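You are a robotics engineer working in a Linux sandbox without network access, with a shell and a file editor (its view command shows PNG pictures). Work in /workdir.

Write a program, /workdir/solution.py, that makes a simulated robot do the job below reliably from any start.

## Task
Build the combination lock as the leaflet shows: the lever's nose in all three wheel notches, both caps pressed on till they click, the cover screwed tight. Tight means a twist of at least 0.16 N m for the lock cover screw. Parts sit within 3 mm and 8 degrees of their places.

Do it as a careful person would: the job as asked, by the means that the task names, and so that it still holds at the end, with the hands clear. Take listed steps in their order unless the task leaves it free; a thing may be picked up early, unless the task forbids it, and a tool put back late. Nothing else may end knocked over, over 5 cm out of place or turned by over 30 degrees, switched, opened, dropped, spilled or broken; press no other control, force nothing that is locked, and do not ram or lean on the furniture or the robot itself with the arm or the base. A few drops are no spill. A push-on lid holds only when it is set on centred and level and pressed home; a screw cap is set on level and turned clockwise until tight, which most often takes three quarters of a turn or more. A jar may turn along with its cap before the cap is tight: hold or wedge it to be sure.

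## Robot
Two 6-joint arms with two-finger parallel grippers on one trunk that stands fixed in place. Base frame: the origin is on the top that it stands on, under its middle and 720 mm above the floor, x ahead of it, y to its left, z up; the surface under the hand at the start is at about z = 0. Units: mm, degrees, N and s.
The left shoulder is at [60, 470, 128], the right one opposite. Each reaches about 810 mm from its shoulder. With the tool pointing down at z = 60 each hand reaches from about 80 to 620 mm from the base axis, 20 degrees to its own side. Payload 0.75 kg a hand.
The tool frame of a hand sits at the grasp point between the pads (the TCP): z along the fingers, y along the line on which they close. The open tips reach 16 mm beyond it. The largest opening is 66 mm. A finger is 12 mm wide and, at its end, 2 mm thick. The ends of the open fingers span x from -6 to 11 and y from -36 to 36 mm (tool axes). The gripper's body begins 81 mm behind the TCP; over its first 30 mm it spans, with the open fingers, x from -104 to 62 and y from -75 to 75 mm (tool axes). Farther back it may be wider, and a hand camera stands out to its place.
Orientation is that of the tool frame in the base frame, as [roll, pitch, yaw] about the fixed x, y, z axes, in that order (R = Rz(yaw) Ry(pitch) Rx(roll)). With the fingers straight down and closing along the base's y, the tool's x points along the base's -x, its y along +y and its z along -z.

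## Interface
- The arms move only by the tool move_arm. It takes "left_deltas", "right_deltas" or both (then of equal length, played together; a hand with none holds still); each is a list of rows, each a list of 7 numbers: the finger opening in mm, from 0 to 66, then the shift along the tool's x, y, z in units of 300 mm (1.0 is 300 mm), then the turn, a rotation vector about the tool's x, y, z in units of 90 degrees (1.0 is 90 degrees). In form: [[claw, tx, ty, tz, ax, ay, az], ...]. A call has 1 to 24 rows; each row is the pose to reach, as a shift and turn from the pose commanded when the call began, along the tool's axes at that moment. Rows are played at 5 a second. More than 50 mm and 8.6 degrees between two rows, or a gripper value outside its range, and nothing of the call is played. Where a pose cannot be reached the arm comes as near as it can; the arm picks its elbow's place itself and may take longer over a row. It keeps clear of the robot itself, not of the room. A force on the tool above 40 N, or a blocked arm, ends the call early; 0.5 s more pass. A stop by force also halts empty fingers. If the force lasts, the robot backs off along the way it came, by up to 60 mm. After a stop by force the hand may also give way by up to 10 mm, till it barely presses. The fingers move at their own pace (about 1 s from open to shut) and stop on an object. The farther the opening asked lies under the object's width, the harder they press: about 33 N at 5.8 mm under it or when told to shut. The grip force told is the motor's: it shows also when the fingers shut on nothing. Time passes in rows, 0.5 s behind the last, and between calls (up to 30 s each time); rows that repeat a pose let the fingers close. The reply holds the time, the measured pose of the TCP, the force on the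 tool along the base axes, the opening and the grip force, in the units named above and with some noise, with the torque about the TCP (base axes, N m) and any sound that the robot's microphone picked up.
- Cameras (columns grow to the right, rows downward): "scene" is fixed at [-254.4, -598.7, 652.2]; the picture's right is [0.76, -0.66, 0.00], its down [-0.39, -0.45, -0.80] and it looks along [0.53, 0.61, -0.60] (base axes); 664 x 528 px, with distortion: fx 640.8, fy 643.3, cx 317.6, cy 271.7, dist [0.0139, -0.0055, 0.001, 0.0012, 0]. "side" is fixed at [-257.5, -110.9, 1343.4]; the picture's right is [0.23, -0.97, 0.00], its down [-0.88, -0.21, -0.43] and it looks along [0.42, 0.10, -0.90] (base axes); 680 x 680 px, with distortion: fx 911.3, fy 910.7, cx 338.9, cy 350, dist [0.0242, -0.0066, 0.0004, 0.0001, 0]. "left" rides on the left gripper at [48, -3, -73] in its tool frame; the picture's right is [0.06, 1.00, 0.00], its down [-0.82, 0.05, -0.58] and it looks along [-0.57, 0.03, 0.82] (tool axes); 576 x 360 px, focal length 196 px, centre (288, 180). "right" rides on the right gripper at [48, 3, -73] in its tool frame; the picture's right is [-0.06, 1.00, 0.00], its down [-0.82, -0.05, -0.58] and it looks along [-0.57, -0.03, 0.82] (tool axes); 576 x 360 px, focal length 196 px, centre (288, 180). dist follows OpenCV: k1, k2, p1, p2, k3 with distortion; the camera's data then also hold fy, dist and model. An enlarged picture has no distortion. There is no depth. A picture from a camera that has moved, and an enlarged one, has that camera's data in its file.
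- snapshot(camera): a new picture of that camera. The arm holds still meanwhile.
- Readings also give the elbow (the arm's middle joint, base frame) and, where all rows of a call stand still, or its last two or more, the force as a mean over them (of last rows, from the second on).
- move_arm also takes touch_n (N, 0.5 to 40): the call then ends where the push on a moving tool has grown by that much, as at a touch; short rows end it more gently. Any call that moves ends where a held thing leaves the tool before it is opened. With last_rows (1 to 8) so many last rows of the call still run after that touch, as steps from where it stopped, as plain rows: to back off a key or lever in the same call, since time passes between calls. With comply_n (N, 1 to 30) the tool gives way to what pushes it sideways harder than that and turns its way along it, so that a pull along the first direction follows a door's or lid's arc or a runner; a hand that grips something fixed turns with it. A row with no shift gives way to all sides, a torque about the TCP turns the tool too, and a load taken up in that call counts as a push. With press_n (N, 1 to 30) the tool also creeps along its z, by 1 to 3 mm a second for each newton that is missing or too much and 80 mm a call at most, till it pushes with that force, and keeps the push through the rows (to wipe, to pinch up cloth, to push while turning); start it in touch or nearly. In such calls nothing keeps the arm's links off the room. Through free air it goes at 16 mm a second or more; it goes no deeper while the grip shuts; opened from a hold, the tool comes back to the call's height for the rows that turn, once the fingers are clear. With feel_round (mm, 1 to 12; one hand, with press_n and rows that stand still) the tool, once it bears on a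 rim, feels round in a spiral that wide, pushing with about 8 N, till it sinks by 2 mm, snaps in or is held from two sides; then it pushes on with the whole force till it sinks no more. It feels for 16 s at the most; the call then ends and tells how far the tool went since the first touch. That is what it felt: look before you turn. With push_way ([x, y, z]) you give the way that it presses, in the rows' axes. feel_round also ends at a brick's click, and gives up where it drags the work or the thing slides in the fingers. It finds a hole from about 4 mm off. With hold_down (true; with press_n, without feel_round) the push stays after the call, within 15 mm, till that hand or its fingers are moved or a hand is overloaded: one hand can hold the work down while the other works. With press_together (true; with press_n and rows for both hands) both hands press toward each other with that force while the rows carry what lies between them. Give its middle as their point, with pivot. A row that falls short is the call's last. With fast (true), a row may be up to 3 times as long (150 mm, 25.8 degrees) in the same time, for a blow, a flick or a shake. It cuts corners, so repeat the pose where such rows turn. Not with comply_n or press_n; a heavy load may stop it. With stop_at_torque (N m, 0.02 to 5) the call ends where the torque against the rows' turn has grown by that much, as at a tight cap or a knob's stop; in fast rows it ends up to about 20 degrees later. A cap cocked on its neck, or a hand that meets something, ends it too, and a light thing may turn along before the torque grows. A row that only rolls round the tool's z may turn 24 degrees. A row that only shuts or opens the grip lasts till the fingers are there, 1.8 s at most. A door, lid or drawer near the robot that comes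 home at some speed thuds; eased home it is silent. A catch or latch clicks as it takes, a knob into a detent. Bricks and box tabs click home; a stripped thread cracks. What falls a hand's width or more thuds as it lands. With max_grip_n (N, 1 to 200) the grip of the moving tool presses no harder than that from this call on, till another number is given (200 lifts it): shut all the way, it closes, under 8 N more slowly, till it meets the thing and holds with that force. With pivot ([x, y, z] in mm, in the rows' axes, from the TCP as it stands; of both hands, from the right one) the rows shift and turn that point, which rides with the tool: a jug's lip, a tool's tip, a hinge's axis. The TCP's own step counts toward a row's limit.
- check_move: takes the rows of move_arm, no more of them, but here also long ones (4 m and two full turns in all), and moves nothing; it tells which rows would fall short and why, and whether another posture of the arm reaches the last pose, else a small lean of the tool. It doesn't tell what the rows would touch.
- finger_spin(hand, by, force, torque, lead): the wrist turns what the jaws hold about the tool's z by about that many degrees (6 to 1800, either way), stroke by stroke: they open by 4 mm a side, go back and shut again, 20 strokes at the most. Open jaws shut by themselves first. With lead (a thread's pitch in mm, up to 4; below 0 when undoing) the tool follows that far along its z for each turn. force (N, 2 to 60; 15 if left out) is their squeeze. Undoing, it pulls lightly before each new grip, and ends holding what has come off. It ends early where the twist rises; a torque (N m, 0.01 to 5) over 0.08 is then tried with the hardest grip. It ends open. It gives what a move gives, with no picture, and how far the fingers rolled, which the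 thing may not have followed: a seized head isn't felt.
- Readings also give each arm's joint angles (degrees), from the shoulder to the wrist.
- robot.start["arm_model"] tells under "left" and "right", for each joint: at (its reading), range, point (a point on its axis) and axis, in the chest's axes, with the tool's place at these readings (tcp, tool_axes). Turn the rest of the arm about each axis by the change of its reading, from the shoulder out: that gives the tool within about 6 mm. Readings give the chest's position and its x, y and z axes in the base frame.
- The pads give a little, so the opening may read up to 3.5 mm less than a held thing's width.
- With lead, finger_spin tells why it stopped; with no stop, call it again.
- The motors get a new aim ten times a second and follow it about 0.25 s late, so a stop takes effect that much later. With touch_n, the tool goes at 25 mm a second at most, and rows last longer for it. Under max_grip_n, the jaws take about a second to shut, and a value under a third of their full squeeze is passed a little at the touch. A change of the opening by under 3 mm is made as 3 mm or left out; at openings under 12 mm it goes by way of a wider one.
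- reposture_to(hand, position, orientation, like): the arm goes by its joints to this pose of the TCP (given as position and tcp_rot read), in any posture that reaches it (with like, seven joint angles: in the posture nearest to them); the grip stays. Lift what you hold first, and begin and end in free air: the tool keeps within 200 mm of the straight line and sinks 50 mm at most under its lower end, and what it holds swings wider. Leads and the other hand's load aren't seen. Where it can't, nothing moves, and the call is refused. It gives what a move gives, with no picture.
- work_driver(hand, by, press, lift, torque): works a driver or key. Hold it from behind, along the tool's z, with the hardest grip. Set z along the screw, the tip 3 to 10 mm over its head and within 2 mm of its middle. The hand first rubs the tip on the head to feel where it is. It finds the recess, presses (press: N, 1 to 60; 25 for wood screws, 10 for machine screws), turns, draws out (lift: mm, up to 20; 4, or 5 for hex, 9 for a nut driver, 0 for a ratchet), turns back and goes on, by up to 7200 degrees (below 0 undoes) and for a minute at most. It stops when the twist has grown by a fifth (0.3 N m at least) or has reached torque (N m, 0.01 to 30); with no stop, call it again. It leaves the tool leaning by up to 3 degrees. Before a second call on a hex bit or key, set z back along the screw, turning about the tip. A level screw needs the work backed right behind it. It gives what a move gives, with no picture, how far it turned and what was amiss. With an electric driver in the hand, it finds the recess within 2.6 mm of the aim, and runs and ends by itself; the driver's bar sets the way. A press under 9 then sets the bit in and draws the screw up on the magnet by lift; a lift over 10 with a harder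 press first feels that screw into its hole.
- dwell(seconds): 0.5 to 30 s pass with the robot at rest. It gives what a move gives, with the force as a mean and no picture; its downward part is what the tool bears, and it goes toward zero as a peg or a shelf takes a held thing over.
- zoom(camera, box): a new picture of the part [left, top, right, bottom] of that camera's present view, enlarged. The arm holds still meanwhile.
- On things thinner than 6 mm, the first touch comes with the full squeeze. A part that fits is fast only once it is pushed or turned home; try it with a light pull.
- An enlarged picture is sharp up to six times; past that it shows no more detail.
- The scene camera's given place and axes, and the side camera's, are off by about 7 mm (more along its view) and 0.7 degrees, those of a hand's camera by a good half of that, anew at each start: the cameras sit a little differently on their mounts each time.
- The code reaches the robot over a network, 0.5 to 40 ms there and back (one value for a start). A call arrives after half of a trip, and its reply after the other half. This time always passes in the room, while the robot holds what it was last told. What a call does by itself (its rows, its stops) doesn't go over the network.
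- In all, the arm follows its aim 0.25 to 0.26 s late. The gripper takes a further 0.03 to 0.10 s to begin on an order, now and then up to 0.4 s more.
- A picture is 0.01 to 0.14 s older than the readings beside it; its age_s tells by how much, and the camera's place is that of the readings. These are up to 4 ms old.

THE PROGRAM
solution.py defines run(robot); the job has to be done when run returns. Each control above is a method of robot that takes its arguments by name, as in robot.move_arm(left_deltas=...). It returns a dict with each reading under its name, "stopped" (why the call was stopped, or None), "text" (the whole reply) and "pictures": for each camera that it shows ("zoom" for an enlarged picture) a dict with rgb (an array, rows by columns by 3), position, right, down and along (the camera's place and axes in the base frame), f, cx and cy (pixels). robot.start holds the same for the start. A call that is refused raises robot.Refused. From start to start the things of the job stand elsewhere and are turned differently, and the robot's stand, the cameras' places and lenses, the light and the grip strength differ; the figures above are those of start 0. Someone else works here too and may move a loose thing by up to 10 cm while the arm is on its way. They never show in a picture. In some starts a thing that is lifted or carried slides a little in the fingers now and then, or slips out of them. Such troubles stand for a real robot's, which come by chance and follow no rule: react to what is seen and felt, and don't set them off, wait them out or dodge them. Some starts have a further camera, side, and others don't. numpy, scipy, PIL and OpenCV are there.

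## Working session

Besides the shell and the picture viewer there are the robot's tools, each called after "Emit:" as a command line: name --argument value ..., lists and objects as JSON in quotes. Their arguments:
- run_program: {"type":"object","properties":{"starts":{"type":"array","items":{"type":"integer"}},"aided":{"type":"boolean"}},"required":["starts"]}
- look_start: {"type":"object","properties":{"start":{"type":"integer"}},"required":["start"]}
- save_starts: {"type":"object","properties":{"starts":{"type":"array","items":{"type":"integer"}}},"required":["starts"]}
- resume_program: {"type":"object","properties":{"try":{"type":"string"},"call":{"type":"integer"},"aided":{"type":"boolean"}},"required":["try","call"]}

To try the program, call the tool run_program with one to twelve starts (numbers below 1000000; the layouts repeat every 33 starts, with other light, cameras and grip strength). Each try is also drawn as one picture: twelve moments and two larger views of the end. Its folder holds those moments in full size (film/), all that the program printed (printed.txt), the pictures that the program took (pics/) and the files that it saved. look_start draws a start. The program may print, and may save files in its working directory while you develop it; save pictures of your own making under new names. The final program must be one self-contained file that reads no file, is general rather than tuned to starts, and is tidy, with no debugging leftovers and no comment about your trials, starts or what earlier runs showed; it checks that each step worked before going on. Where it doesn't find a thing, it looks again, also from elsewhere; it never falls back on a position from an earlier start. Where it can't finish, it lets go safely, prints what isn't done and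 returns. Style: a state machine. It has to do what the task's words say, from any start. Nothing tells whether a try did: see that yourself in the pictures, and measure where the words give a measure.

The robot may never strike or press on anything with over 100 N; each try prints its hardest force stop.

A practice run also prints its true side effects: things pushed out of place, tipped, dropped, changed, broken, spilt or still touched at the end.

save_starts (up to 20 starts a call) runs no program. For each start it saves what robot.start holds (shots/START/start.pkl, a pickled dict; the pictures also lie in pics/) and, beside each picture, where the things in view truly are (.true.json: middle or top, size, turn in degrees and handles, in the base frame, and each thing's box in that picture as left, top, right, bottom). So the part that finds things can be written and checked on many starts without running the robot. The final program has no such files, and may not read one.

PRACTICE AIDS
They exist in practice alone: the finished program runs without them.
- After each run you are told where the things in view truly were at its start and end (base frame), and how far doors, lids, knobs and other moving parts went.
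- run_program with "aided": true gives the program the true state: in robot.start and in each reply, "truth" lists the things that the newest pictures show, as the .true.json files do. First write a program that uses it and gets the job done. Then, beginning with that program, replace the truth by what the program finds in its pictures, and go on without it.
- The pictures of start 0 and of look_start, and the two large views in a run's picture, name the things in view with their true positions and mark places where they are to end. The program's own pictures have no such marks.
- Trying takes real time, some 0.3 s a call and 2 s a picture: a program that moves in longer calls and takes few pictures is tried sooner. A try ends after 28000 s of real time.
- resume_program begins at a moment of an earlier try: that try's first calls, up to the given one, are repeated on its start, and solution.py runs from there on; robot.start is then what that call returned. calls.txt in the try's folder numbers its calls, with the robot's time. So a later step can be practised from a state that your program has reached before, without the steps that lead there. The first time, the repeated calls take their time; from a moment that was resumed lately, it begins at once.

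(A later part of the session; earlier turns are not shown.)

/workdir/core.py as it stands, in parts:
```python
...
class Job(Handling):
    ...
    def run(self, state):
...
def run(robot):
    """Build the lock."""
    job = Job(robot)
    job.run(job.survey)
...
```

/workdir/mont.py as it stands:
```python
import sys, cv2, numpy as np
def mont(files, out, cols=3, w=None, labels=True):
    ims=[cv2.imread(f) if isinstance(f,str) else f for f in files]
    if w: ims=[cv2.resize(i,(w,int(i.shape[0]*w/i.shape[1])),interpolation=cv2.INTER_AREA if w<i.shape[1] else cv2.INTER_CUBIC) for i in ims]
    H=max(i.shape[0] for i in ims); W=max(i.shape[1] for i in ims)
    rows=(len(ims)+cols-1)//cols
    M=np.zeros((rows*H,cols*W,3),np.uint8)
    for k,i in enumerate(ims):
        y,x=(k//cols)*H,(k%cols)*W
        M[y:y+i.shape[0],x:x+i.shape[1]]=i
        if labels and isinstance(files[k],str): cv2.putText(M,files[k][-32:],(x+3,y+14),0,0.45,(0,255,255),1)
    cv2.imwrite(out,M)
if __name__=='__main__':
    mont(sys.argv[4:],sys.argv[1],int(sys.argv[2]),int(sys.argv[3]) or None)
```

Emit:
run_program --starts '[1008,1011,1014,1016,1018,1019,1020,1021,1022,1030,1033,1038]'

```text
start 1008: the program ran to its end; ended at 1257 s after 659 calls; force stops 0; side effects: none; picture: runs/048_start1008/film.png
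truly, at the start (base frame, mm): brass lock wheel middle [302.0, 318.0, 21.0], turned -40.0 degrees; wheel spacer middle [376.0, 352.0, 20.0], turned -75.0 degrees; steel lock wheel middle [244.0, 209.0, 21.0], turned -135.0 degrees; wheel spacer middle [391.0, 296.0, 20.0], turned -75.0 degrees; copper lock wheel middle [220.0, 296.0, 21.0], turned -5.0 degrees; wheel spacer middle [406.0, 240.0, 20.0], turned -75.0 degrees; drive disc middle [326.0, 231.0, 21.0], turned -75.0 degrees; lock bolt middle [148.0, -67.0, 18.0], turned 49.0 degrees; lock lever middle [169.0, -310.0, 12.0], turned -44.0 degrees; relock spring middle [167.0, -192.0, 8.0], turned -55.0 degrees; relock plunger middle [122.0, -246.0, 11.0], turned -136.0 degrees; lock cover middle [441.0, 78.0, 39.0], turned -11.0 degrees; post cap middle [467.0, -43.0, 6.0], turned -28.0 degrees; lever cap middle [158.0, 56.0, 6.0], turned -91.0 degrees; lock cover screw middle [363.0, -140.0, 14.0], turned 135.0 degrees; lock cover screw middle [237.0, -74.0, 4.0], turned -90.0 degrees
truly, at the end (base frame, mm): brass lock wheel middle [278.0, 72.0, 37.0], turned -91.0 degrees; wheel spacer middle [278.0, 72.0, 50.0], turned -134.0 degrees; steel lock wheel middle [278.0, 72.0, 45.0], turned -90.0 degrees; wheel spacer middle [278.0, 72.0, 41.0], turned -120.0 degrees; copper lock wheel middle [278.0, 72.0, 54.0], turned -89.0 degrees; wheel spacer middle [278.0, 72.0, 59.0], turned -105.0 degrees; drive disc middle [278.0, 72.0, 64.0], turned -105.0 degrees; lock bolt middle [278.0, 5.0, 47.0], turned -90.0 degrees; lock lever middle [278.0, 35.0, 46.0], turned -91.0 degrees; relock spring middle [309.0, 35.0, 37.0], turned -161.0 degrees; relock plunger middle [309.0, 35.0, 56.0], turned -3.0 degrees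; lock cover middle [279.0, 51.0, 62.0], turned -90.0 degrees; post cap middle [278.0, 72.0, 74.0], turned -12.0 degrees; lever cap middle [277.0, 26.0, 64.0], turned -75.0 degrees; lock cover screw middle [247.0, -4.0, 81.0], turned 102.0 degrees; lock cover screw middle [310.0, 106.0, 81.0], turned -25.0 degrees
The lock is built.

start 1011: the program ran to its end; ended at 1221 s after 625 calls; force stops 0; side effects: none; picture: runs/048_start1011/film.png
truly, at the start (base frame, mm): brass lock wheel middle [365.0, 369.0, 21.0], turned -82.0 degrees; wheel spacer middle [442.0, 344.0, 20.0], turned -117.0 degrees; steel lock wheel middle [248.0, 328.0, 21.0], turned -177.0 degrees; wheel spacer middle [415.0, 292.0, 20.0], turned -117.0 degrees; copper lock wheel middle [290.0, 408.0, 21.0], turned -47.0 degrees; wheel spacer middle [389.0, 241.0, 20.0], turned -117.0 degrees; drive disc middle [324.0, 289.0, 21.0], turned -117.0 degrees; lock bolt middle [138.0, -29.0, 18.0], turned 0.0 degrees; lock lever middle [80.0, -122.0, 12.0], turned 79.0 degrees; relock spring middle [97.0, -233.0, 8.0], turned -122.0 degrees; relock plunger middle [297.0, -304.0, 11.0], turned 179.0 degrees; lock cover middle [440.0, 81.0, 39.0], turned 76.0 degrees; post cap middle [504.0, -221.0, 6.0], turned -112.0 degrees; lever cap middle [264.0, -142.0, 16.0], turned -23.0 degrees; lock cover screw middle [177.0, -136.0, 4.0], turned 19.0 degrees; lock cover screw middle [341.0, -61.0, 4.0], turned 148.0 degrees
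truly, at the end (base frame, mm): brass lock wheel middle [278.0, 72.0, 37.0], turned -91.0 degrees; wheel spacer middle [278.0, 72.0, 59.0], turned -116.0 degrees; steel lock wheel middle [278.0, 72.0, 45.0], turned -90.0 degrees; wheel spacer middle [278.0, 72.0, 41.0], turned -148.0 degrees; copper lock wheel middle [278.0, 72.0, 54.0], turned -90.0 degrees; wheel spacer middle [278.0, 72.0, 50.0], turned -146.0 degrees; drive disc middle [278.0, 72.0, 64.0], turned -161.0 degrees; lock bolt middle [278.0, 4.0, 47.0], turned -88.0 degrees; lock lever middle [277.0, 34.0, 46.0], turned -89.0 degrees; relock spring middle [309.0, 36.0, 37.0], turned 134.0 degrees; lock cover middle [277.0, 51.0, 62.0], turned -90.0 degrees; post cap middle [278.0, 72.0, 74.0], turned 55.0 degrees; lever cap middle [277.0, 26.0, 64.0], turned 84.0 degrees; lock cover screw middle [310.0, 106.0, 81.0], turned -123.0 degrees; lock cover screw middle [247.0, -4.0, 81.0], turned 93.0 degrees; lamp hood middle [425.0, -445.0, 50.0], turned -90.0 degrees
The lock is built.

start 1014: the program ran to its end; ended at 1455 s after 755 calls; force stops 0; side effects: none; picture: runs/048_start1014/film.png
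truly, at the start (base frame, mm): brass lock wheel middle [349.0, 351.0, 21.0], turned -84.0 degrees; wheel spacer middle [425.0, 323.0, 20.0], turned -119.0 degrees; steel lock wheel middle [231.0, 313.0, 21.0], turned -179.0 degrees; wheel spacer middle [397.0, 273.0, 20.0], turned -119.0 degrees; copper lock wheel middle [274.0, 392.0, 21.0], turned -49.0 degrees; wheel spacer middle [369.0, 222.0, 20.0], turned -119.0 degrees; drive disc middle [305.0, 272.0, 21.0], turned -119.0 degrees; lock bolt middle [107.0, 32.0, 18.0], turned 73.0 degrees; lock lever middle [122.0, -93.0, 12.0], turned 11.0 degrees; relock spring middle [238.0, -148.0, 18.0], turned 119.0 degrees; relock plunger middle [163.0, -41.0, 11.0], turned 41.0 degrees; lock cover middle [441.0, 48.0, 39.0], turned -68.0 degrees; post cap middle [149.0, -270.0, 6.0], turned 39.0 degrees; lever cap middle [170.0, -200.0, 6.0], turned -165.0 degrees; lock cover screw middle [537.0, -217.0, 4.0], turned -23.0 degrees; lock cover screw middle [480.0, -152.0, 4.0], turned -109.0 degrees
truly, at the end (base frame, mm): brass lock wheel middle [278.0, 72.0, 37.0], turned -90.0 degrees; wheel spacer middle [278.0, 72.0, 59.0], turned -163.0 degrees; steel lock wheel middle [278.0, 72.0, 45.0], turned -91.0 degrees; wheel spacer middle [278.0, 73.0, 50.0], turned -164.0 degrees; copper lock wheel middle [278.0, 72.0, 54.0], turned -89.0 degrees; wheel spacer middle [278.0, 72.0, 41.0], turned -150.0 degrees; drive disc middle [278.0, 73.0, 64.0], turned -148.0 degrees; lock bolt middle [278.0, 5.0, 47.0], turned -91.0 degrees; lock lever middle [278.0, 34.0, 46.0], turned -89.0 degrees; relock spring middle [309.0, 36.0, 37.0], turned 30.0 degrees; relock plunger middle [309.0, 36.0, 56.0], turned 176.0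 degrees; lock cover middle [279.0, 51.0, 62.0], turned -90.0 degrees; post cap middle [278.0, 72.0, 74.0], turned -95.0 degrees; lever cap middle [278.0, 26.0, 64.0], turned -75.0 degrees; lock cover screw middle [310.0, 106.0, 81.0], turned 163.0 degrees; lock cover screw middle [247.0, -4.0, 81.0], turned -44.0 degrees
The lock is built.

start 1016: the program ran to its end; ended at 1333 s after 690 calls; force stops 0; side effects: none; picture: runs/048_start1016/film.png
truly, at the start (base frame, mm): brass lock wheel middle [378.0, 461.0, 21.0], turned -53.0 degrees; wheel spacer middle [457.0, 476.0, 20.0], turned -88.0 degrees; steel lock wheel middle [296.0, 368.0, 21.0], turned -148.0 degrees; wheel spacer middle [459.0, 418.0, 20.0], turned -88.0 degrees; copper lock wheel middle [292.0, 458.0, 21.0], turned -18.0 degrees; wheel spacer middle [461.0, 360.0, 20.0], turned -88.0 degrees; drive disc middle [381.0, 371.0, 21.0], turned -88.0 degrees; lock bolt middle [243.0, -30.0, 28.0], turned -89.0 degrees; lock lever middle [83.0, 91.0, 12.0], turned -5.0 degrees; relock spring middle [197.0, -25.0, 8.0], turned 158.0 degrees; relock plunger middle [133.0, -158.0, 11.0], turned -35.0 degrees; lock cover middle [442.0, 164.0, 39.0], turned -64.0 degrees; post cap middle [246.0, -134.0, 16.0], turned 38.0 degrees; lever cap middle [231.0, -88.0, 16.0], turned 105.0 degrees; lock cover screw middle [92.0, -8.0, 4.0], turned -141.0 degrees; lock cover screw middle [165.0, 164.0, 4.0], turned -79.0 degrees
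truly, at the end (base frame, mm): brass lock wheel middle [278.0, 172.0, 37.0], turned -91.0 degrees; wheel spacer middle [278.0, 172.0, 41.0], turned -164.0 degrees; steel lock wheel middle [278.0, 172.0, 45.0], turned -89.0 degrees; wheel spacer middle [278.0, 172.0, 50.0], turned -163.0 degrees; copper lock wheel middle [278.0, 172.0, 54.0], turned -89.0 degrees; wheel spacer middle [278.0, 172.0, 59.0], turned -88.0 degrees; drive disc middle [278.0, 172.0, 64.0], turned -134.0 degrees; lock bolt middle [278.0, 105.0, 47.0], turned -91.0 degrees; lock lever middle [278.0, 135.0, 46.0], turned -90.0 degrees; relock spring middle [309.0, 136.0, 37.0], turned 172.0 degrees; relock plunger middle [308.0, 136.0, 56.0], turned -111.0 degrees; lock cover middle [278.0, 149.0, 62.0], turned -90.0 degrees; post cap middle [278.0, 172.0, 74.0], turned 172.0 degrees; lever cap middle [278.0, 126.0, 64.0], turned -105.0 degrees; lock cover screw middle [310.0, 206.0, 81.0], turned -158.0 degrees; lock cover screw middle [247.0, 96.0, 81.0], turned 163.0 degrees
The lock is built.

start 1018: the program ran to its end; ended at 1174 s after 603 calls; force stops 0; side effects: none; picture: runs/048_start1018/film.png
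truly, at the start (base frame, mm): brass lock wheel middle [371.0, 351.0, 21.0], turned -46.0 degrees; wheel spacer middle [448.0, 377.0, 20.0], turned -81.0 degrees; steel lock wheel middle [302.0, 248.0, 21.0], turned -141.0 degrees; wheel spacer middle [457.0, 319.0, 20.0], turned -81.0 degrees; copper lock wheel middle [287.0, 337.0, 21.0], turned -11.0 degrees; wheel spacer middle [467.0, 262.0, 20.0], turned -81.0 degrees; drive disc middle [386.0, 262.0, 21.0], turned -81.0 degrees; lock bolt middle [77.0, -68.0, 18.0], turned -139.0 degrees; lock lever middle [95.0, 20.0, 12.0], turned -129.0 degrees; relock spring middle [456.0, 156.0, 8.0], turned 79.0 degrees; relock plunger middle [432.0, -42.0, 11.0], turned -6.0 degrees; lock cover middle [420.0, 64.0, 39.0], turned -90.0 degrees; post cap middle [165.0, -170.0, 6.0], turned -46.0 degrees; lever cap middle [170.0, 19.0, 6.0], turned -171.0 degrees; lock cover screw middle [201.0, -244.0, 4.0], turned 81.0 degrees; lock cover screw middle [395.0, -308.0, 4.0], turned 95.0 degrees
truly, at the end (base frame, mm): brass lock wheel middle [278.0, 72.0, 37.0], turned -91.0 degrees; wheel spacer middle [278.0, 73.0, 50.0], turned -142.0 degrees; steel lock wheel middle [278.0, 73.0, 45.0], turned -91.0 degrees; wheel spacer middle [278.0, 73.0, 59.0], turned -157.0 degrees; copper lock wheel middle [278.0, 73.0, 54.0], turned -90.0 degrees; wheel spacer middle [278.0, 72.0, 41.0], turned -81.0 degrees; drive disc middle [278.0, 72.0, 64.0], turned -109.0 degrees; lock bolt middle [278.0, 5.0, 47.0], turned -91.0 degrees; lock lever middle [278.0, 35.0, 46.0], turned -89.0 degrees; relock spring middle [309.0, 36.0, 37.0], turned -1.0 degrees; relock plunger middle [309.0, 37.0, 56.0], turned -67.0 degrees;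 lock cover middle [279.0, 51.0, 62.0], turned -90.0 degrees; post cap middle [278.0, 72.0, 74.0], turned 165.0 degrees; lever cap middle [278.0, 27.0, 64.0], turned -156.0 degrees; lock cover screw middle [310.0, 106.0, 81.0], turned 3.0 degrees; lock cover screw middle [247.0, -4.0, 81.0], turned -54.0 degrees
The lock is built.

start 1019: the program ran to its end; ended at 1354 s after 700 calls; force stops 0; side effects: none; picture: runs/048_start1019/film.png
truly, at the start (base frame, mm): brass lock wheel middle [315.0, 422.0, 21.0], turned -45.0 degrees; wheel spacer middle [392.0, 449.0, 20.0], turned -80.0 degrees; steel lock wheel middle [248.0, 319.0, 21.0], turned -140.0 degrees; wheel spacer middle [402.0, 391.0, 20.0], turned -80.0 degrees; copper lock wheel middle [232.0, 407.0, 21.0], turned -10.0 degrees; wheel spacer middle [412.0, 334.0, 20.0], turned -80.0 degrees; drive disc middle [331.0, 333.0, 21.0], turned -80.0 degrees; lock bolt middle [89.0, 90.0, 18.0], turned 141.0 degrees; lock lever middle [164.0, -151.0, 12.0], turned -172.0 degrees; relock spring middle [223.0, 227.0, 8.0], turned -175.0 degrees; relock plunger middle [441.0, 53.0, 11.0], turned 124.0 degrees; lock cover middle [406.0, 155.0, 39.0], turned -91.0 degrees; post cap middle [214.0, -271.0, 6.0], turned -119.0 degrees; lever cap middle [177.0, 0.0, 6.0], turned -134.0 degrees; lock cover screw middle [172.0, 190.0, 4.0], turned -158.0 degrees; lock cover screw middle [292.0, -94.0, 14.0], turned -34.0 degrees
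truly, at the end (base frame, mm): brass lock wheel middle [278.0, 122.0, 37.0], turned -90.0 degrees; wheel spacer middle [278.0, 122.0, 50.0], turned -137.0 degrees; steel lock wheel middle [278.0, 122.0, 45.0], turned -90.0 degrees; wheel spacer middle [278.0, 122.0, 41.0], turned -142.0 degrees; copper lock wheel middle [278.0, 122.0, 54.0], turned -90.0 degrees; wheel spacer middle [278.0, 122.0, 59.0], turned -108.0 degrees; drive disc middle [278.0, 122.0, 64.0], turned -109.0 degrees; lock bolt middle [278.0, 55.0, 47.0], turned -90.0 degrees; lock lever middle [278.0, 84.0, 46.0], turned -90.0 degrees; relock spring middle [309.0, 87.0, 37.0], turned -131.0 degrees; lock cover middle [277.0, 101.0, 62.0], turned -90.0 degrees; post cap middle [278.0, 122.0, 74.0], turned -179.0 degrees; lever cap middle [278.0, 76.0, 64.0], turned -119.0 degrees; lock cover screw middle [247.0, 46.0, 81.0], turned 152.0 degrees; lock cover screw middle [310.0, 156.0, 81.0], turned -6.0 degrees; lamp hood middle [425.0, -395.0, 50.0], turned -90.0 degrees
The lock is built.

start 1020: the program ran to its end; ended at 1653 s after 835 calls; force stops 0; side effects: none; picture: runs/048_start1020/film.png
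truly, at the start (base frame, mm): brass lock wheel middle [290.0, 384.0, 21.0], turned -56.0 degrees; wheel spacer middle [370.0, 396.0, 20.0], turned -91.0 degrees; steel lock wheel middle [204.0, 295.0, 21.0], turned -151.0 degrees; wheel spacer middle [369.0, 338.0, 20.0], turned -91.0 degrees; copper lock wheel middle [205.0, 385.0, 21.0], turned -21.0 degrees; wheel spacer middle [368.0, 280.0, 20.0], turned -91.0 degrees; drive disc middle [289.0, 294.0, 21.0], turned -91.0 degrees; lock bolt middle [210.0, -197.0, 28.0], turned -177.0 degrees; lock lever middle [45.0, 84.0, 12.0], turned 164.0 degrees; relock spring middle [103.0, -13.0, 8.0], turned 106.0 degrees; relock plunger middle [140.0, 92.0, 11.0], turned -119.0 degrees; lock cover middle [439.0, 138.0, 39.0], turned 175.0 degrees; post cap middle [309.0, -214.0, 16.0], turned 25.0 degrees; lever cap middle [512.0, -133.0, 6.0], turned -160.0 degrees; lock cover screw middle [391.0, 2.0, 4.0], turned -118.0 degrees; lock cover screw middle [177.0, -275.0, 4.0], turned -14.0 degrees
truly, at the end (base frame, mm): brass lock wheel middle [278.0, 122.0, 37.0], turned -89.0 degrees; wheel spacer middle [278.0, 122.0, 41.0], turned -147.0 degrees; steel lock wheel middle [278.0, 123.0, 45.0], turned -88.0 degrees; wheel spacer middle [278.0, 122.0, 59.0], turned -121.0 degrees; copper lock wheel middle [278.0, 123.0, 54.0], turned -90.0 degrees; wheel spacer middle [278.0, 122.0, 50.0], turned -120.0 degrees; drive disc middle [278.0, 123.0, 64.0], turned -106.0 degrees; lock bolt middle [278.0, 55.0, 47.0], turned -91.0 degrees; lock lever middle [279.0, 85.0, 46.0], turned -92.0 degrees; relock spring middle [309.0, 87.0, 37.0], turned 122.0 degrees; relock plunger middle [309.0, 86.0, 56.0], turned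 -58.0 degrees; lock cover middle [278.0, 101.0, 62.0], turned -90.0 degrees; post cap middle [278.0, 122.0, 74.0], turned 73.0 degrees; lever cap middle [278.0, 77.0, 64.0], turned -40.0 degrees; lock cover screw middle [247.0, 46.0, 81.0], turned -78.0 degrees; lock cover screw middle [310.0, 156.0, 81.0], turned -14.0 degrees
The lock is built.

start 1021: the program ran to its end; ended at 1259 s after 632 calls; force stops 0; side effects: none; picture: runs/048_start1021/film.png
truly, at the start (base frame, mm): brass lock wheel middle [298.0, 347.0, 21.0], turned -59.0 degrees; wheel spacer middle [379.0, 355.0, 20.0], turned -94.0 degrees; steel lock wheel middle [207.0, 263.0, 21.0], turned -154.0 degrees; wheel spacer middle [374.0, 297.0, 20.0], turned -94.0 degrees; copper lock wheel middle [213.0, 353.0, 21.0], turned -24.0 degrees; wheel spacer middle [370.0, 239.0, 20.0], turned -94.0 degrees; drive disc middle [292.0, 257.0, 21.0], turned -94.0 degrees; lock bolt middle [126.0, 125.0, 18.0], turned -85.0 degrees; lock lever middle [556.0, -189.0, 12.0], turned 159.0 degrees; relock spring middle [186.0, 120.0, 8.0], turned 3.0 degrees; relock plunger middle [351.0, -88.0, 21.0], turned 116.0 degrees; lock cover middle [430.0, 88.0, 39.0], turned 7.0 degrees; post cap middle [113.0, -177.0, 6.0], turned -36.0 degrees; lever cap middle [369.0, -250.0, 6.0], turned -153.0 degrees; lock cover screw middle [420.0, -238.0, 4.0], turned 169.0 degrees; lock cover screw middle [153.0, -50.0, 4.0], turned -122.0 degrees
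truly, at the end (base frame, mm): brass lock wheel middle [278.0, 121.0, 37.0], turned -91.0 degrees; wheel spacer middle [277.0, 122.0, 59.0], turned -137.0 degrees; steel lock wheel middle [277.0, 122.0, 45.0], turned -90.0 degrees; wheel spacer middle [278.0, 122.0, 50.0], turned -127.0 degrees; copper lock wheel middle [277.0, 122.0, 54.0], turned -90.0 degrees; wheel spacer middle [278.0, 122.0, 41.0], turned -151.0 degrees; drive disc middle [277.0, 122.0, 64.0], turned -106.0 degrees; lock bolt middle [278.0, 54.0, 47.0], turned -91.0 degrees; lock lever middle [278.0, 83.0, 46.0], turned -89.0 degrees; relock spring middle [309.0, 85.0, 37.0], turned 62.0 degrees; relock plunger middle [309.0, 86.0, 56.0], turned 36.0 degrees; lock cover middle [278.0, 98.0, 62.0], turned -90.0 degrees; post cap middle [278.0, 121.0, 74.0], turned -18.0 degrees; lever cap middle [278.0, 75.0, 64.0], turned -47.0 degrees; lock cover screw middle [247.0, 45.0, 81.0], turned 134.0 degrees; lock cover screw middle [309.0, 156.0, 81.0], turned 159.0 degrees
The lock is built.

start 1022: the program ran to its end; ended at 1574 s after 793 calls; force stops 0; side effects: none; picture: runs/048_start1022/film.png
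truly, at the start (base frame, mm): brass lock wheel middle [288.0, 351.0, 21.0], turned -71.0 degrees; wheel spacer middle [369.0, 342.0, 20.0], turned -106.0 degrees; steel lock wheel middle [182.0, 288.0, 21.0], turned -166.0 degrees; wheel spacer middle [353.0, 286.0, 20.0], turned -106.0 degrees; copper lock wheel middle [207.0, 375.0, 21.0], turned -36.0 degrees; wheel spacer middle [337.0, 230.0, 20.0], turned -106.0 degrees; drive disc middle [264.0, 265.0, 21.0], turned -106.0 degrees; lock bolt middle [474.0, -306.0, 18.0], turned 11.0 degrees; lock lever middle [330.0, -304.0, 12.0], turned -46.0 degrees; relock spring middle [258.0, -238.0, 18.0], turned 14.0 degrees; relock plunger middle [334.0, -154.0, 21.0], turned 65.0 degrees; lock cover middle [452.0, 66.0, 39.0], turned 117.0 degrees; post cap middle [162.0, -265.0, 6.0], turned -145.0 degrees; lever cap middle [144.0, 95.0, 6.0], turned -86.0 degrees; lock cover screw middle [256.0, -304.0, 4.0], turned -120.0 degrees; lock cover screw middle [119.0, 42.0, 4.0], turned 127.0 degrees
truly, at the end (base frame, mm): brass lock wheel middle [278.0, 72.0, 37.0], turned -90.0 degrees; wheel spacer middle [278.0, 73.0, 59.0], turned -119.0 degrees; steel lock wheel middle [278.0, 72.0, 45.0], turned -91.0 degrees; wheel spacer middle [278.0, 72.0, 41.0], turned -151.0 degrees; copper lock wheel middle [278.0, 73.0, 54.0], turned -91.0 degrees; wheel spacer middle [278.0, 73.0, 50.0], turned -122.0 degrees; drive disc middle [278.0, 72.0, 64.0], turned -106.0 degrees; lock bolt middle [278.0, 5.0, 47.0], turned -89.0 degrees; lock lever middle [277.0, 35.0, 46.0], turned -90.0 degrees; relock spring middle [309.0, 37.0, 37.0], turned -62.0 degrees; relock plunger middle [309.0, 36.0, 56.0], turned -130.0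 degrees; lock cover middle [279.0, 51.0, 62.0], turned -90.0 degrees; post cap middle [278.0, 72.0, 74.0], turned 80.0 degrees; lever cap middle [277.0, 27.0, 64.0], turned -72.0 degrees; lock cover screw middle [310.0, 106.0, 81.0], turned 46.0 degrees; lock cover screw middle [247.0, -4.0, 81.0], turned -115.0 degrees
The lock is built.

start 1030: the program ran to its end; ended at 1526 s after 774 calls; force stops 0; side effects: none; picture: runs/048_start1030/film.png
truly, at the start (base frame, mm): brass lock wheel middle [301.0, 446.0, 21.0], turned -48.0 degrees; wheel spacer middle [379.0, 469.0, 20.0], turned -83.0 degrees; steel lock wheel middle [229.0, 346.0, 21.0], turned -143.0 degrees; wheel spacer middle [386.0, 412.0, 20.0], turned -83.0 degrees; copper lock wheel middle [217.0, 435.0, 21.0], turned -13.0 degrees; wheel spacer middle [394.0, 354.0, 20.0], turned -83.0 degrees; drive disc middle [313.0, 357.0, 21.0], turned -83.0 degrees; lock bolt middle [89.0, -35.0, 18.0], turned -87.0 degrees; lock lever middle [82.0, 82.0, 12.0], turned -29.0 degrees; relock spring middle [120.0, 195.0, 8.0], turned 145.0 degrees; relock plunger middle [154.0, 33.0, 11.0], turned 83.0 degrees; lock cover middle [432.0, 196.0, 39.0], turned 105.0 degrees; post cap middle [341.0, -50.0, 16.0], turned 62.0 degrees; lever cap middle [219.0, -215.0, 6.0], turned -70.0 degrees; lock cover screw middle [141.0, -236.0, 4.0], turned -62.0 degrees; lock cover screw middle [92.0, 139.0, 4.0], turned 47.0 degrees
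truly, at the end (base frame, mm): brass lock wheel middle [278.0, 173.0, 37.0], turned -89.0 degrees; wheel spacer middle [277.0, 172.0, 50.0], turned -141.0 degrees; steel lock wheel middle [278.0, 173.0, 45.0], turned -90.0 degrees; wheel spacer middle [278.0, 172.0, 41.0], turned -140.0 degrees; copper lock wheel middle [278.0, 173.0, 54.0], turned -90.0 degrees; wheel spacer middle [278.0, 173.0, 59.0], turned -112.0 degrees; drive disc middle [277.0, 173.0, 64.0], turned -127.0 degrees; lock bolt middle [278.0, 105.0, 47.0], turned -90.0 degrees; relock plunger middle [309.0, 136.0, 56.0], turned 143.0 degrees; lock cover middle [278.0, 150.0, 62.0], turned -89.0 degrees; post cap middle [277.0, 172.0, 74.0], turned -148.0 degrees; lever cap middle [278.0, 127.0, 64.0], turned -102.0 degrees; lock cover screw middle [309.0, 206.0, 81.0], turned 176.0 degrees; lock cover screw middle [247.0, 96.0, 81.0], turned 116.0 degrees; lamp hood middle [425.0, -345.0, 50.0], turned -90.0 degrees; brass-framed lens middle [295.0, -377.0, 37.0], turned -90.0 degrees
The lock is built.

start 1033: the program ran to its end; ended at 4029 s after 1720 calls; force stops 0; side effects: none; picture: runs/048_start1033/film.png
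truly, at the start (base frame, mm): brass lock wheel middle [370.0, 323.0, 21.0], turned -67.0 degrees; wheel spacer middle [451.0, 319.0, 20.0], turned -102.0 degrees; steel lock wheel middle [268.0, 253.0, 21.0], turned -162.0 degrees; wheel spacer middle [439.0, 262.0, 20.0], turned -102.0 degrees; copper lock wheel middle [287.0, 341.0, 21.0], turned -32.0 degrees; wheel spacer middle [426.0, 206.0, 20.0], turned -102.0 degrees; drive disc middle [351.0, 235.0, 21.0], turned -102.0 degrees; lock bolt middle [133.0, 134.0, 18.0], turned 73.0 degrees; lock lever middle [102.0, -244.0, 12.0], turned 12.0 degrees; relock spring middle [185.0, 136.0, 8.0], turned -82.0 degrees; relock plunger middle [287.0, -290.0, 11.0], turned 36.0 degrees; lock cover middle [451.0, 63.0, 39.0], turned 179.0 degrees; post cap middle [111.0, -128.0, 6.0], turned 155.0 degrees; lever cap middle [485.0, -54.0, 6.0], turned 81.0 degrees; lock cover screw middle [234.0, -355.0, 4.0], turned -125.0 degrees; lock cover screw middle [238.0, -241.0, 14.0], turned -117.0 degrees
truly, at the end (base frame, mm): brass lock wheel middle [278.0, 72.0, 37.0], turned -90.0 degrees; wheel spacer middle [278.0, 72.0, 59.0], turned -104.0 degrees; steel lock wheel middle [278.0, 72.0, 45.0], turned -90.0 degrees; wheel spacer middle [278.0, 72.0, 50.0], turned -117.0 degrees; copper lock wheel middle [278.0, 73.0, 54.0], turned -89.0 degrees; wheel spacer middle [278.0, 72.0, 41.0], turned -148.0 degrees; drive disc middle [278.0, 72.0, 64.0], turned -132.0 degrees; lock bolt middle [278.0, 4.0, 47.0], turned -92.0 degrees; lock lever middle [279.0, 34.0, 46.0], turned -90.0 degrees; relock spring middle [309.0, 36.0, 37.0], turned -23.0 degrees; relock plunger middle [310.0, 36.0, 56.0], turned 139.0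 degrees; lock cover middle [450.0, -52.0, 41.0], turned 148.0 degrees; post cap middle [278.0, 72.0, 74.0], turned 4.0 degrees; lever cap middle [279.0, 25.0, 64.0], turned -131.0 degrees; lock cover screw middle [234.0, -355.0, 4.0], turned -125.0 degrees; lock cover screw middle [238.0, -241.0, 14.0], turned -117.0 degrees
Not done: fit the cover, fit the screw 1, fit the screw 2, tighten screw 1, tighten screw 2. The last trouble: the cover is not to be seen.

start 1038: the program ran to its end; ended at 1567 s after 770 calls; force stops 0; side effects: none; picture: runs/048_start1038/film.png
truly, at the start (base frame, mm): brass lock wheel middle [351.0, 333.0, 21.0], turned -51.0 degrees; wheel spacer middle [430.0, 352.0, 20.0], turned -86.0 degrees; steel lock wheel middle [274.0, 237.0, 21.0], turned -146.0 degrees; wheel spacer middle [434.0, 295.0, 20.0], turned -86.0 degrees; copper lock wheel middle [266.0, 327.0, 21.0], turned -16.0 degrees; wheel spacer middle [439.0, 237.0, 20.0], turned -86.0 degrees; drive disc middle [358.0, 243.0, 21.0], turned -86.0 degrees; lock bolt middle [91.0, 85.0, 18.0], turned 39.0 degrees; lock lever middle [476.0, -67.0, 12.0], turned 32.0 degrees; relock spring middle [374.0, -67.0, 8.0], turned 5.0 degrees; relock plunger middle [241.0, -138.0, 21.0], turned 75.0 degrees; lock cover middle [450.0, 49.0, 39.0], turned 76.0 degrees; post cap middle [139.0, -161.0, 6.0], turned 104.0 degrees; lever cap middle [249.0, -196.0, 16.0], turned 150.0 degrees; lock cover screw middle [338.0, -160.0, 14.0], turned -15.0 degrees; lock cover screw middle [104.0, -3.0, 4.0], turned 159.0 degrees
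truly, at the end (base frame, mm): brass lock wheel middle [278.0, 72.0, 37.0], turned -91.0 degrees; wheel spacer middle [278.0, 72.0, 50.0], turned -119.0 degrees; steel lock wheel middle [278.0, 72.0, 45.0], turned -90.0 degrees; wheel spacer middle [278.0, 72.0, 41.0], turned -120.0 degrees; copper lock wheel middle [278.0, 72.0, 54.0], turned -91.0 degrees; wheel spacer middle [278.0, 72.0, 59.0], turned -70.0 degrees; drive disc middle [278.0, 72.0, 64.0], turned -87.0 degrees; lock bolt middle [278.0, 4.0, 47.0], turned -89.0 degrees; lock lever middle [277.0, 34.0, 46.0], turned -89.0 degrees; relock spring middle [309.0, 35.0, 37.0], turned -12.0 degrees; relock plunger middle [309.0, 36.0, 56.0], turned -137.0 degrees; lock cover middle [278.0, 49.0, 62.0], turned -89.0 degrees; post cap middle [278.0, 72.0, 74.0], turned -47.0 degrees; lever cap middle [277.0, 26.0, 64.0], turned -122.0 degrees; lock cover screw middle [247.0, -4.0, 81.0], turned -55.0 degrees; lock cover screw middle [310.0, 106.0, 81.0], turned -22.0 degrees
The lock is built.
```

View /workdir/runs/048_start1033/film.png

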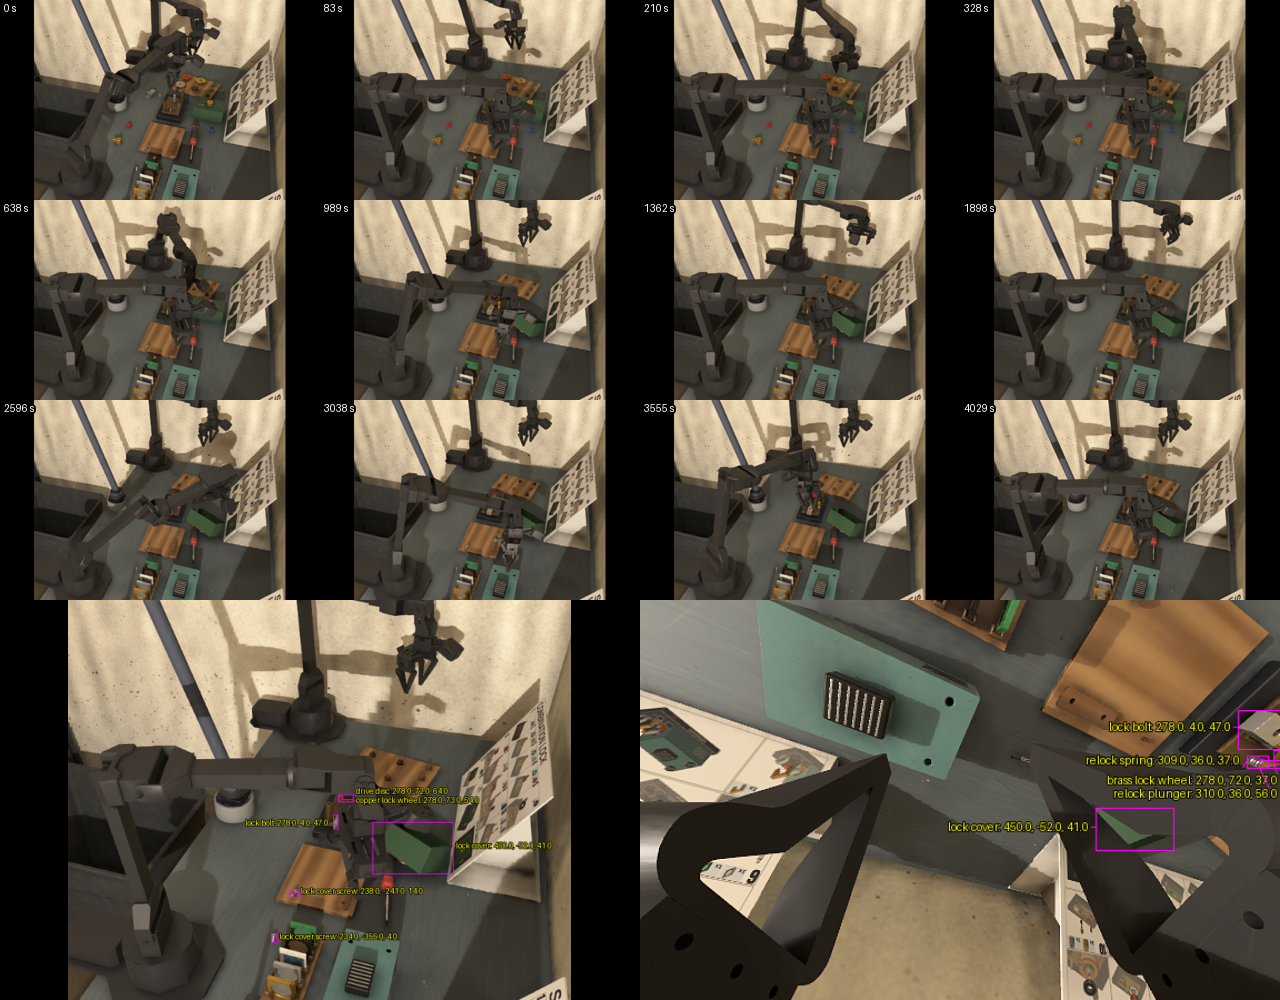

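```bash
cd /workdir; cmp solution.py /tmp/final_048.py && echo same; cat > /tmp/seq.py <<'EOF'
import sys,glob,os
d='runs/048_start'+sys.argv[1]
calls=[l.split() for l in open(d+'/calls.txt')]
z=[c for c in calls if c[3]=='zoom']
fs=sorted((f for f in glob.glob(d+'/pics/*_zoom.png')),key=lambda f:int(os.path.basename(f).split('_')[0]))
lo,hi=map(float,sys.argv[2:4])
print(len(z),len(fs)); print(' '.join(f"{c[0]}@{float(c[1]):.0f}={os.path.basename(f).split('_')[0]}" for c,f in zip(z,fs) if lo<float(c[1])<hi))
print('reposture', [int(float(c[1])) for c in calls if c[3]=='reposture_to'])
EOF
python3 /tmp/seq.py 1033 600 1150; for s in 1008 1011 1014 1016 1018 1019 1020 1021 1022 1030 1038; do echo -n "$s "; python3 /tmp/seq.py $s 0 0 | tail -1; done
```

```text
same
673 673
343@602=385 344@602=386 356@619=399 357@619=400 361@629=404 367@640=411 368@640=412 376@651=420 377@651=421 381@665=425 387@678=432 388@678=433 392@683=437 393@683=438 399@691=444 400@691=445 405@705=450 408@712=454 424@738=470 426@742=472 428@746=474 430@749=476 432@752=479 434@756=481 436@758=483 438@762=485 440@766=487 442@769=489 444@771=491 446@774=493 448@777=495 450@780=497 452@784=499 454@787=501 456@790=503 458@792=506 460@795=508 463@802=511 465@804=513 467@809=515 469@814=517 471@817=519 476@827=524 478@832=526 480@836=529 482@838=531 484@842=533 486@847=535 488@849=537 490@853=539 492@856=541 494@861=543 496@865=545 498@869=547 500@873=549 502@876=551 505@883=555 507@888=557 509@890=559 511@893=561 514@931=565 517@940=568 521@955=572 524@992=576 526@996=578 534@1018=586 536@1023=588 538@1028=590 540@1030=592 542@1034=594 544@1040=596 546@1041=598 548@1044=601 550@1048=603 553@1055=606 555@1060=608 557@1064=610 559@1066=612 561@1068=614 563@1070=616 565@1076=618 567@1079=620 569@1081=622 571@1086=624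 573@1090=626 575@1093=628 577@1095=630 580@1102=634 582@1104=636 586@1114=640 588@1118=642 590@1123=644 592@1126=646 594@1131=648 596@1136=650 598@1138=652 600@1141=654 603@1149=657
reposture [1, 5, 101, 725, 733, 734, 824, 1004, 1008, 1012, 1108, 1314, 1317, 1324, 1423, 1558, 1560, 1567, 1664, 1838, 1839, 1846, 1944, 2118, 2121, 2128, 2226, 2417, 2419, 2426, 2527, 2795, 2798, 2806, 2898, 3105, 3108, 3112, 3208, 3400, 3403, 3407, 3512, 3742, 3745, 3753, 3845, 4021, 4022]
1008 reposture [1, 4, 100, 894, 1168, 1188]
1011 reposture [1, 4, 100, 1033, 1131, 1151]
1014 reposture [1, 4, 99, 287, 291, 291, 379, 1381, 1410]
1016 reposture [1, 4, 98, 282, 285, 286, 374, 1200, 1267, 1290]
1018 reposture [1, 4, 100, 1105, 1132]
1019 reposture [1, 4, 99, 656, 664, 665, 753, 1204, 1277, 1309]
1020 reposture [1, 5, 99, 757, 759, 764, 855, 1259, 1586, 1612]
1021 reposture [1, 4, 99, 1191, 1216]
1022 reposture [1, 4, 100, 1035, 1038, 1041, 1129, 1393, 1464, 1528]
1030 reposture [1, 4, 98, 809, 814, 815, 902, 1141, 1370, 1451, 1481]
1038 reposture [1, 5, 100, 612, 614, 617, 710, 1496, 1521]
```

```bash
cd /workdir && P=runs/048_start1033/pics; python3 mont.py /tmp/m1.png 4 400 $(for n in 445 450 454 470 472 476 479 565 568 572 576 578; do echo $P/${n}_zoom.png; done); sed -n '405,425p;511,533p' runs/048_start1033/calls.txt | tr '\n' ';' | sed 's/ s move_arm//g'; echo; python3 /tmp/seq.py 1011 640 900; python3 /tmp/seq.py 1019 830 1060; python3 /tmp/seq.py 1030 690 1140
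```

```text
405 705.2 s zoom;406 709.9;407 711.9;408 711.9 s zoom;409 714.8;410 715.9;411 717.5;412 719.4;413 720.4;414 721.9;415 723.7;416 724.7;417 725.4 s reposture_to;418 730.8;419 732.1;420 733.1;421 733.9 s reposture_to;422 734.6 s reposture_to;423 737.6;424 737.6 s zoom;425 742.4;511 892.8 s zoom;512 897.9;513 930.9;514 930.9 s zoom;515 936.5;516 939.7;517 939.7 s zoom;518 945.3;519 950.8;520 954.5;521 954.6 s zoom;522 989.3;523 992.5;524 992.5 s zoom;525 996.5;526 996.5 s zoom;527 1004.1;528 1004.9 s reposture_to;529 1007.2;530 1008.0 s reposture_to;531 1012.2;532 1012.9 s reposture_to;533 1018.1;
143 143
367@647=411 368@647=412 372@658=416 376@667=420 383@683=428 399@703=444 403@726=449 414@750=460 417@768=464 424@782=471 425@782=472 435@802=482 436@802=483 472@886=521 473@886=522
reposture [1, 4, 100, 1033, 1131, 1151]
184 184
464@865=514 471@880=521 472@880=522 478@888=528 479@888=529 482@895=532 485@899=535 491@909=542 509@933=560 512@950=563 518@962=570 519@962=571 530@984=582 531@984=583
reposture [1, 4, 99, 656, 664, 665, 753, 1204, 1277, 1309]
190 190
394@694=440 401@710=447 402@710=448 410@722=456 411@722=457 415@731=462 419@741=466 427@760=474 439@775=487 443@797=491 456@818=505 458@823=507 460@826=509 462@829=511 464@832=513 466@836=515 468@838=517 470@842=519 472@845=521 474@849=523 476@851=525 478@854=527 480@857=530 482@859=532 484@863=534 486@866=536 488@869=538 490@872=540 492@875=542 495@881=545 497@883=547 499@887=549 501@892=551 503@895=553 508@905=559 510@910=561 512@913=563 514@916=565 516@920=567 518@925=569 520@927=571 522@931=573 524@934=575 526@938=577 528@943=579 530@946=581 532@950=583 534@954=586 537@960=589 539@964=591 541@967=593 543@970=595 548@1014=601 556@1031=609 557@1031=610 567@1047=620 568@1047=621 602@1131=657 603@1131=658
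reposture [1, 4, 98, 809, 814, 815, 902, 1141, 1370, 1451, 1481]
```

View /tmp/m1.png

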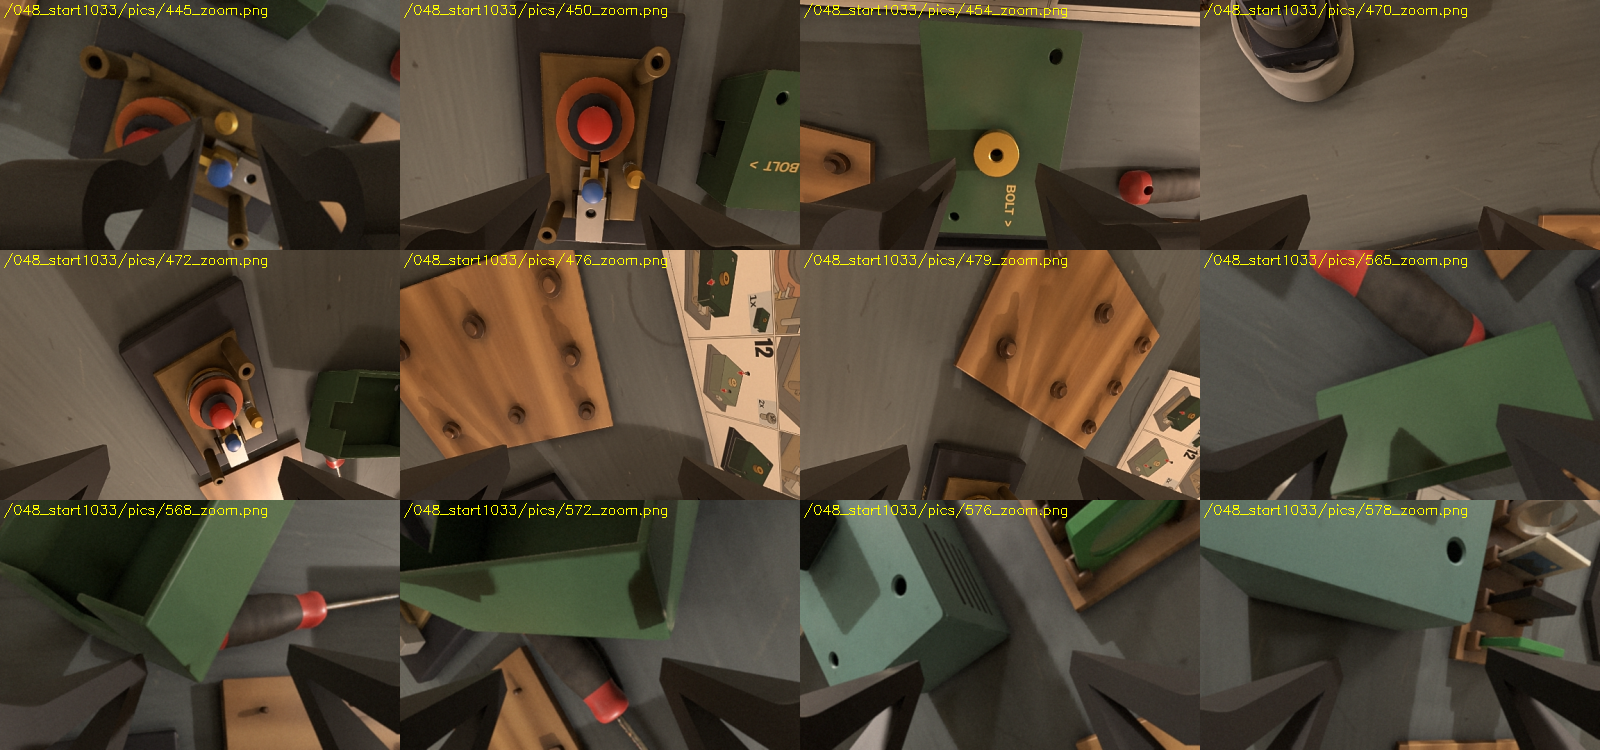

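```bash
cd /workdir && R=runs/048_start; python3 mont.py /tmp/m2.png 4 400 ${R}1011/pics/{411,412,416,420}_zoom.png ${R}1019/pics/{522,528,529,532}_zoom.png ${R}1030/pics/{456,457,462,466}_zoom.png; python3 mont.py /tmp/m3.png 4 400 ${R}1030/pics/{474,487,491,505}_zoom.png; for s in 1014 1016 1019 1020 1022 1030 1038; do grep -c . ${R}$s/printed.txt; done | tr '\n' ' '
```

```text
1 1 1 1 1 1 1 
```

View /tmp/m2.png

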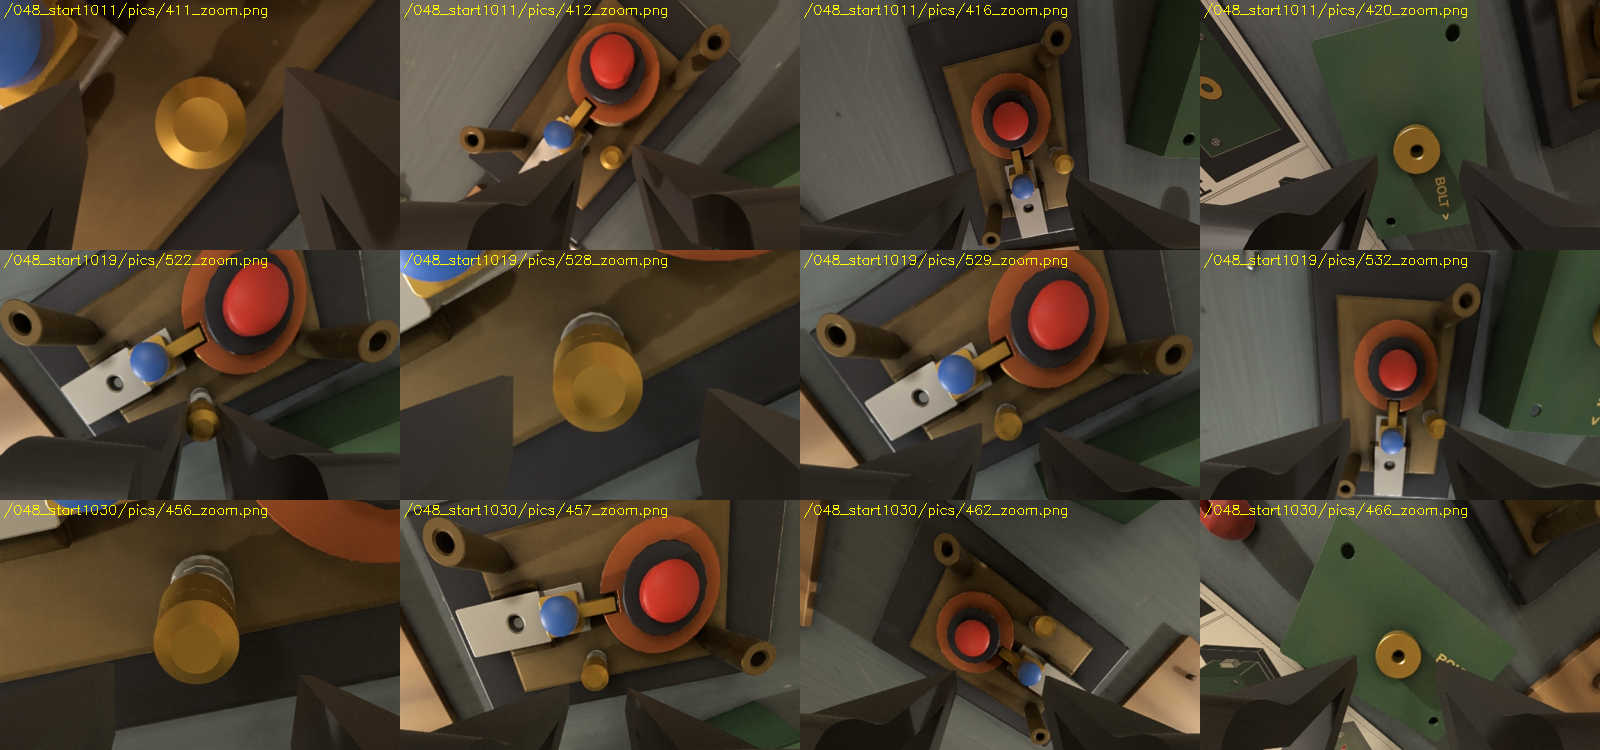

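```bash
cd /workdir && cat > /tmp/tr.py <<'EOF'
import glob,os,subprocess
out=[]
for s,t0,t1 in ((1014,287,379),(1016,282,374),(1019,656,753),(1020,757,855),(1022,1035,1129),(1030,809,902),(1038,612,710)):
    d=f'runs/048_start{s}'
    calls=[l.split() for l in open(d+'/calls.txt')]
    z=[c for c in calls if c[3]=='zoom']
    fs=sorted(glob.glob(d+'/pics/*_zoom.png'),key=lambda f:int(os.path.basename(f).split('_')[0]))
    before=[(c,f) for c,f in zip(z,fs) if float(c[1])<t0]
    after=[(c,f) for c,f in zip(z,fs) if float(c[1])>t1+60]
    last=int(before[-1][0][0]); rep=next(int(c[0]) for c in calls if c[3]=='reposture_to' and float(c[1])>=t0)
    gaps=[(c,f) for (p,_),(c,f) in zip(zip(z,fs),list(zip(z,fs))[1:]) if float(c[1])>t1 and float(c[1])-float(p[1])>20]
    print(s,'last pic',before[-1][0][1],'moves until recovery',[c[1] for c in calls[last:rep]],'next',gaps[0][0][1])
    k=fs.index(gaps[0][1])
    out+=[before[-2][1],before[-1][1],fs[k],fs[k+1]]
subprocess.run(['python3','mont.py','/tmp/m4.png','4','340',*out])
EOF
python3 /tmp/tr.py
```

```text
1014 last pic 272.1 moves until recovery ['274.4', '276.9', '278.1', '279.6', '281.4', '282.3', '284.0', '285.5', '286.6', '287.4'] next 490.0
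1016 last pic 266.8 moves until recovery ['269.2', '271.8', '273.4', '275.6', '276.5', '278.2', '279.7', '281.4', '282.2'] next 483.8
1019 last pic 647.5 moves until recovery ['655.7', '656.4'] next 865.4
1020 last pic 752.2 moves until recovery ['756.3', '757.0'] next 963.1
1022 last pic 1028.3 moves until recovery ['1034.6', '1035.3'] next 1232.8
1030 last pic 797.1 moves until recovery ['799.7', '802.3', '803.4', '804.5', '806.0', '808.5', '809.3'] next 1013.9
1038 last pic 603.5 moves until recovery ['611.5', '612.3'] next 818.4
```

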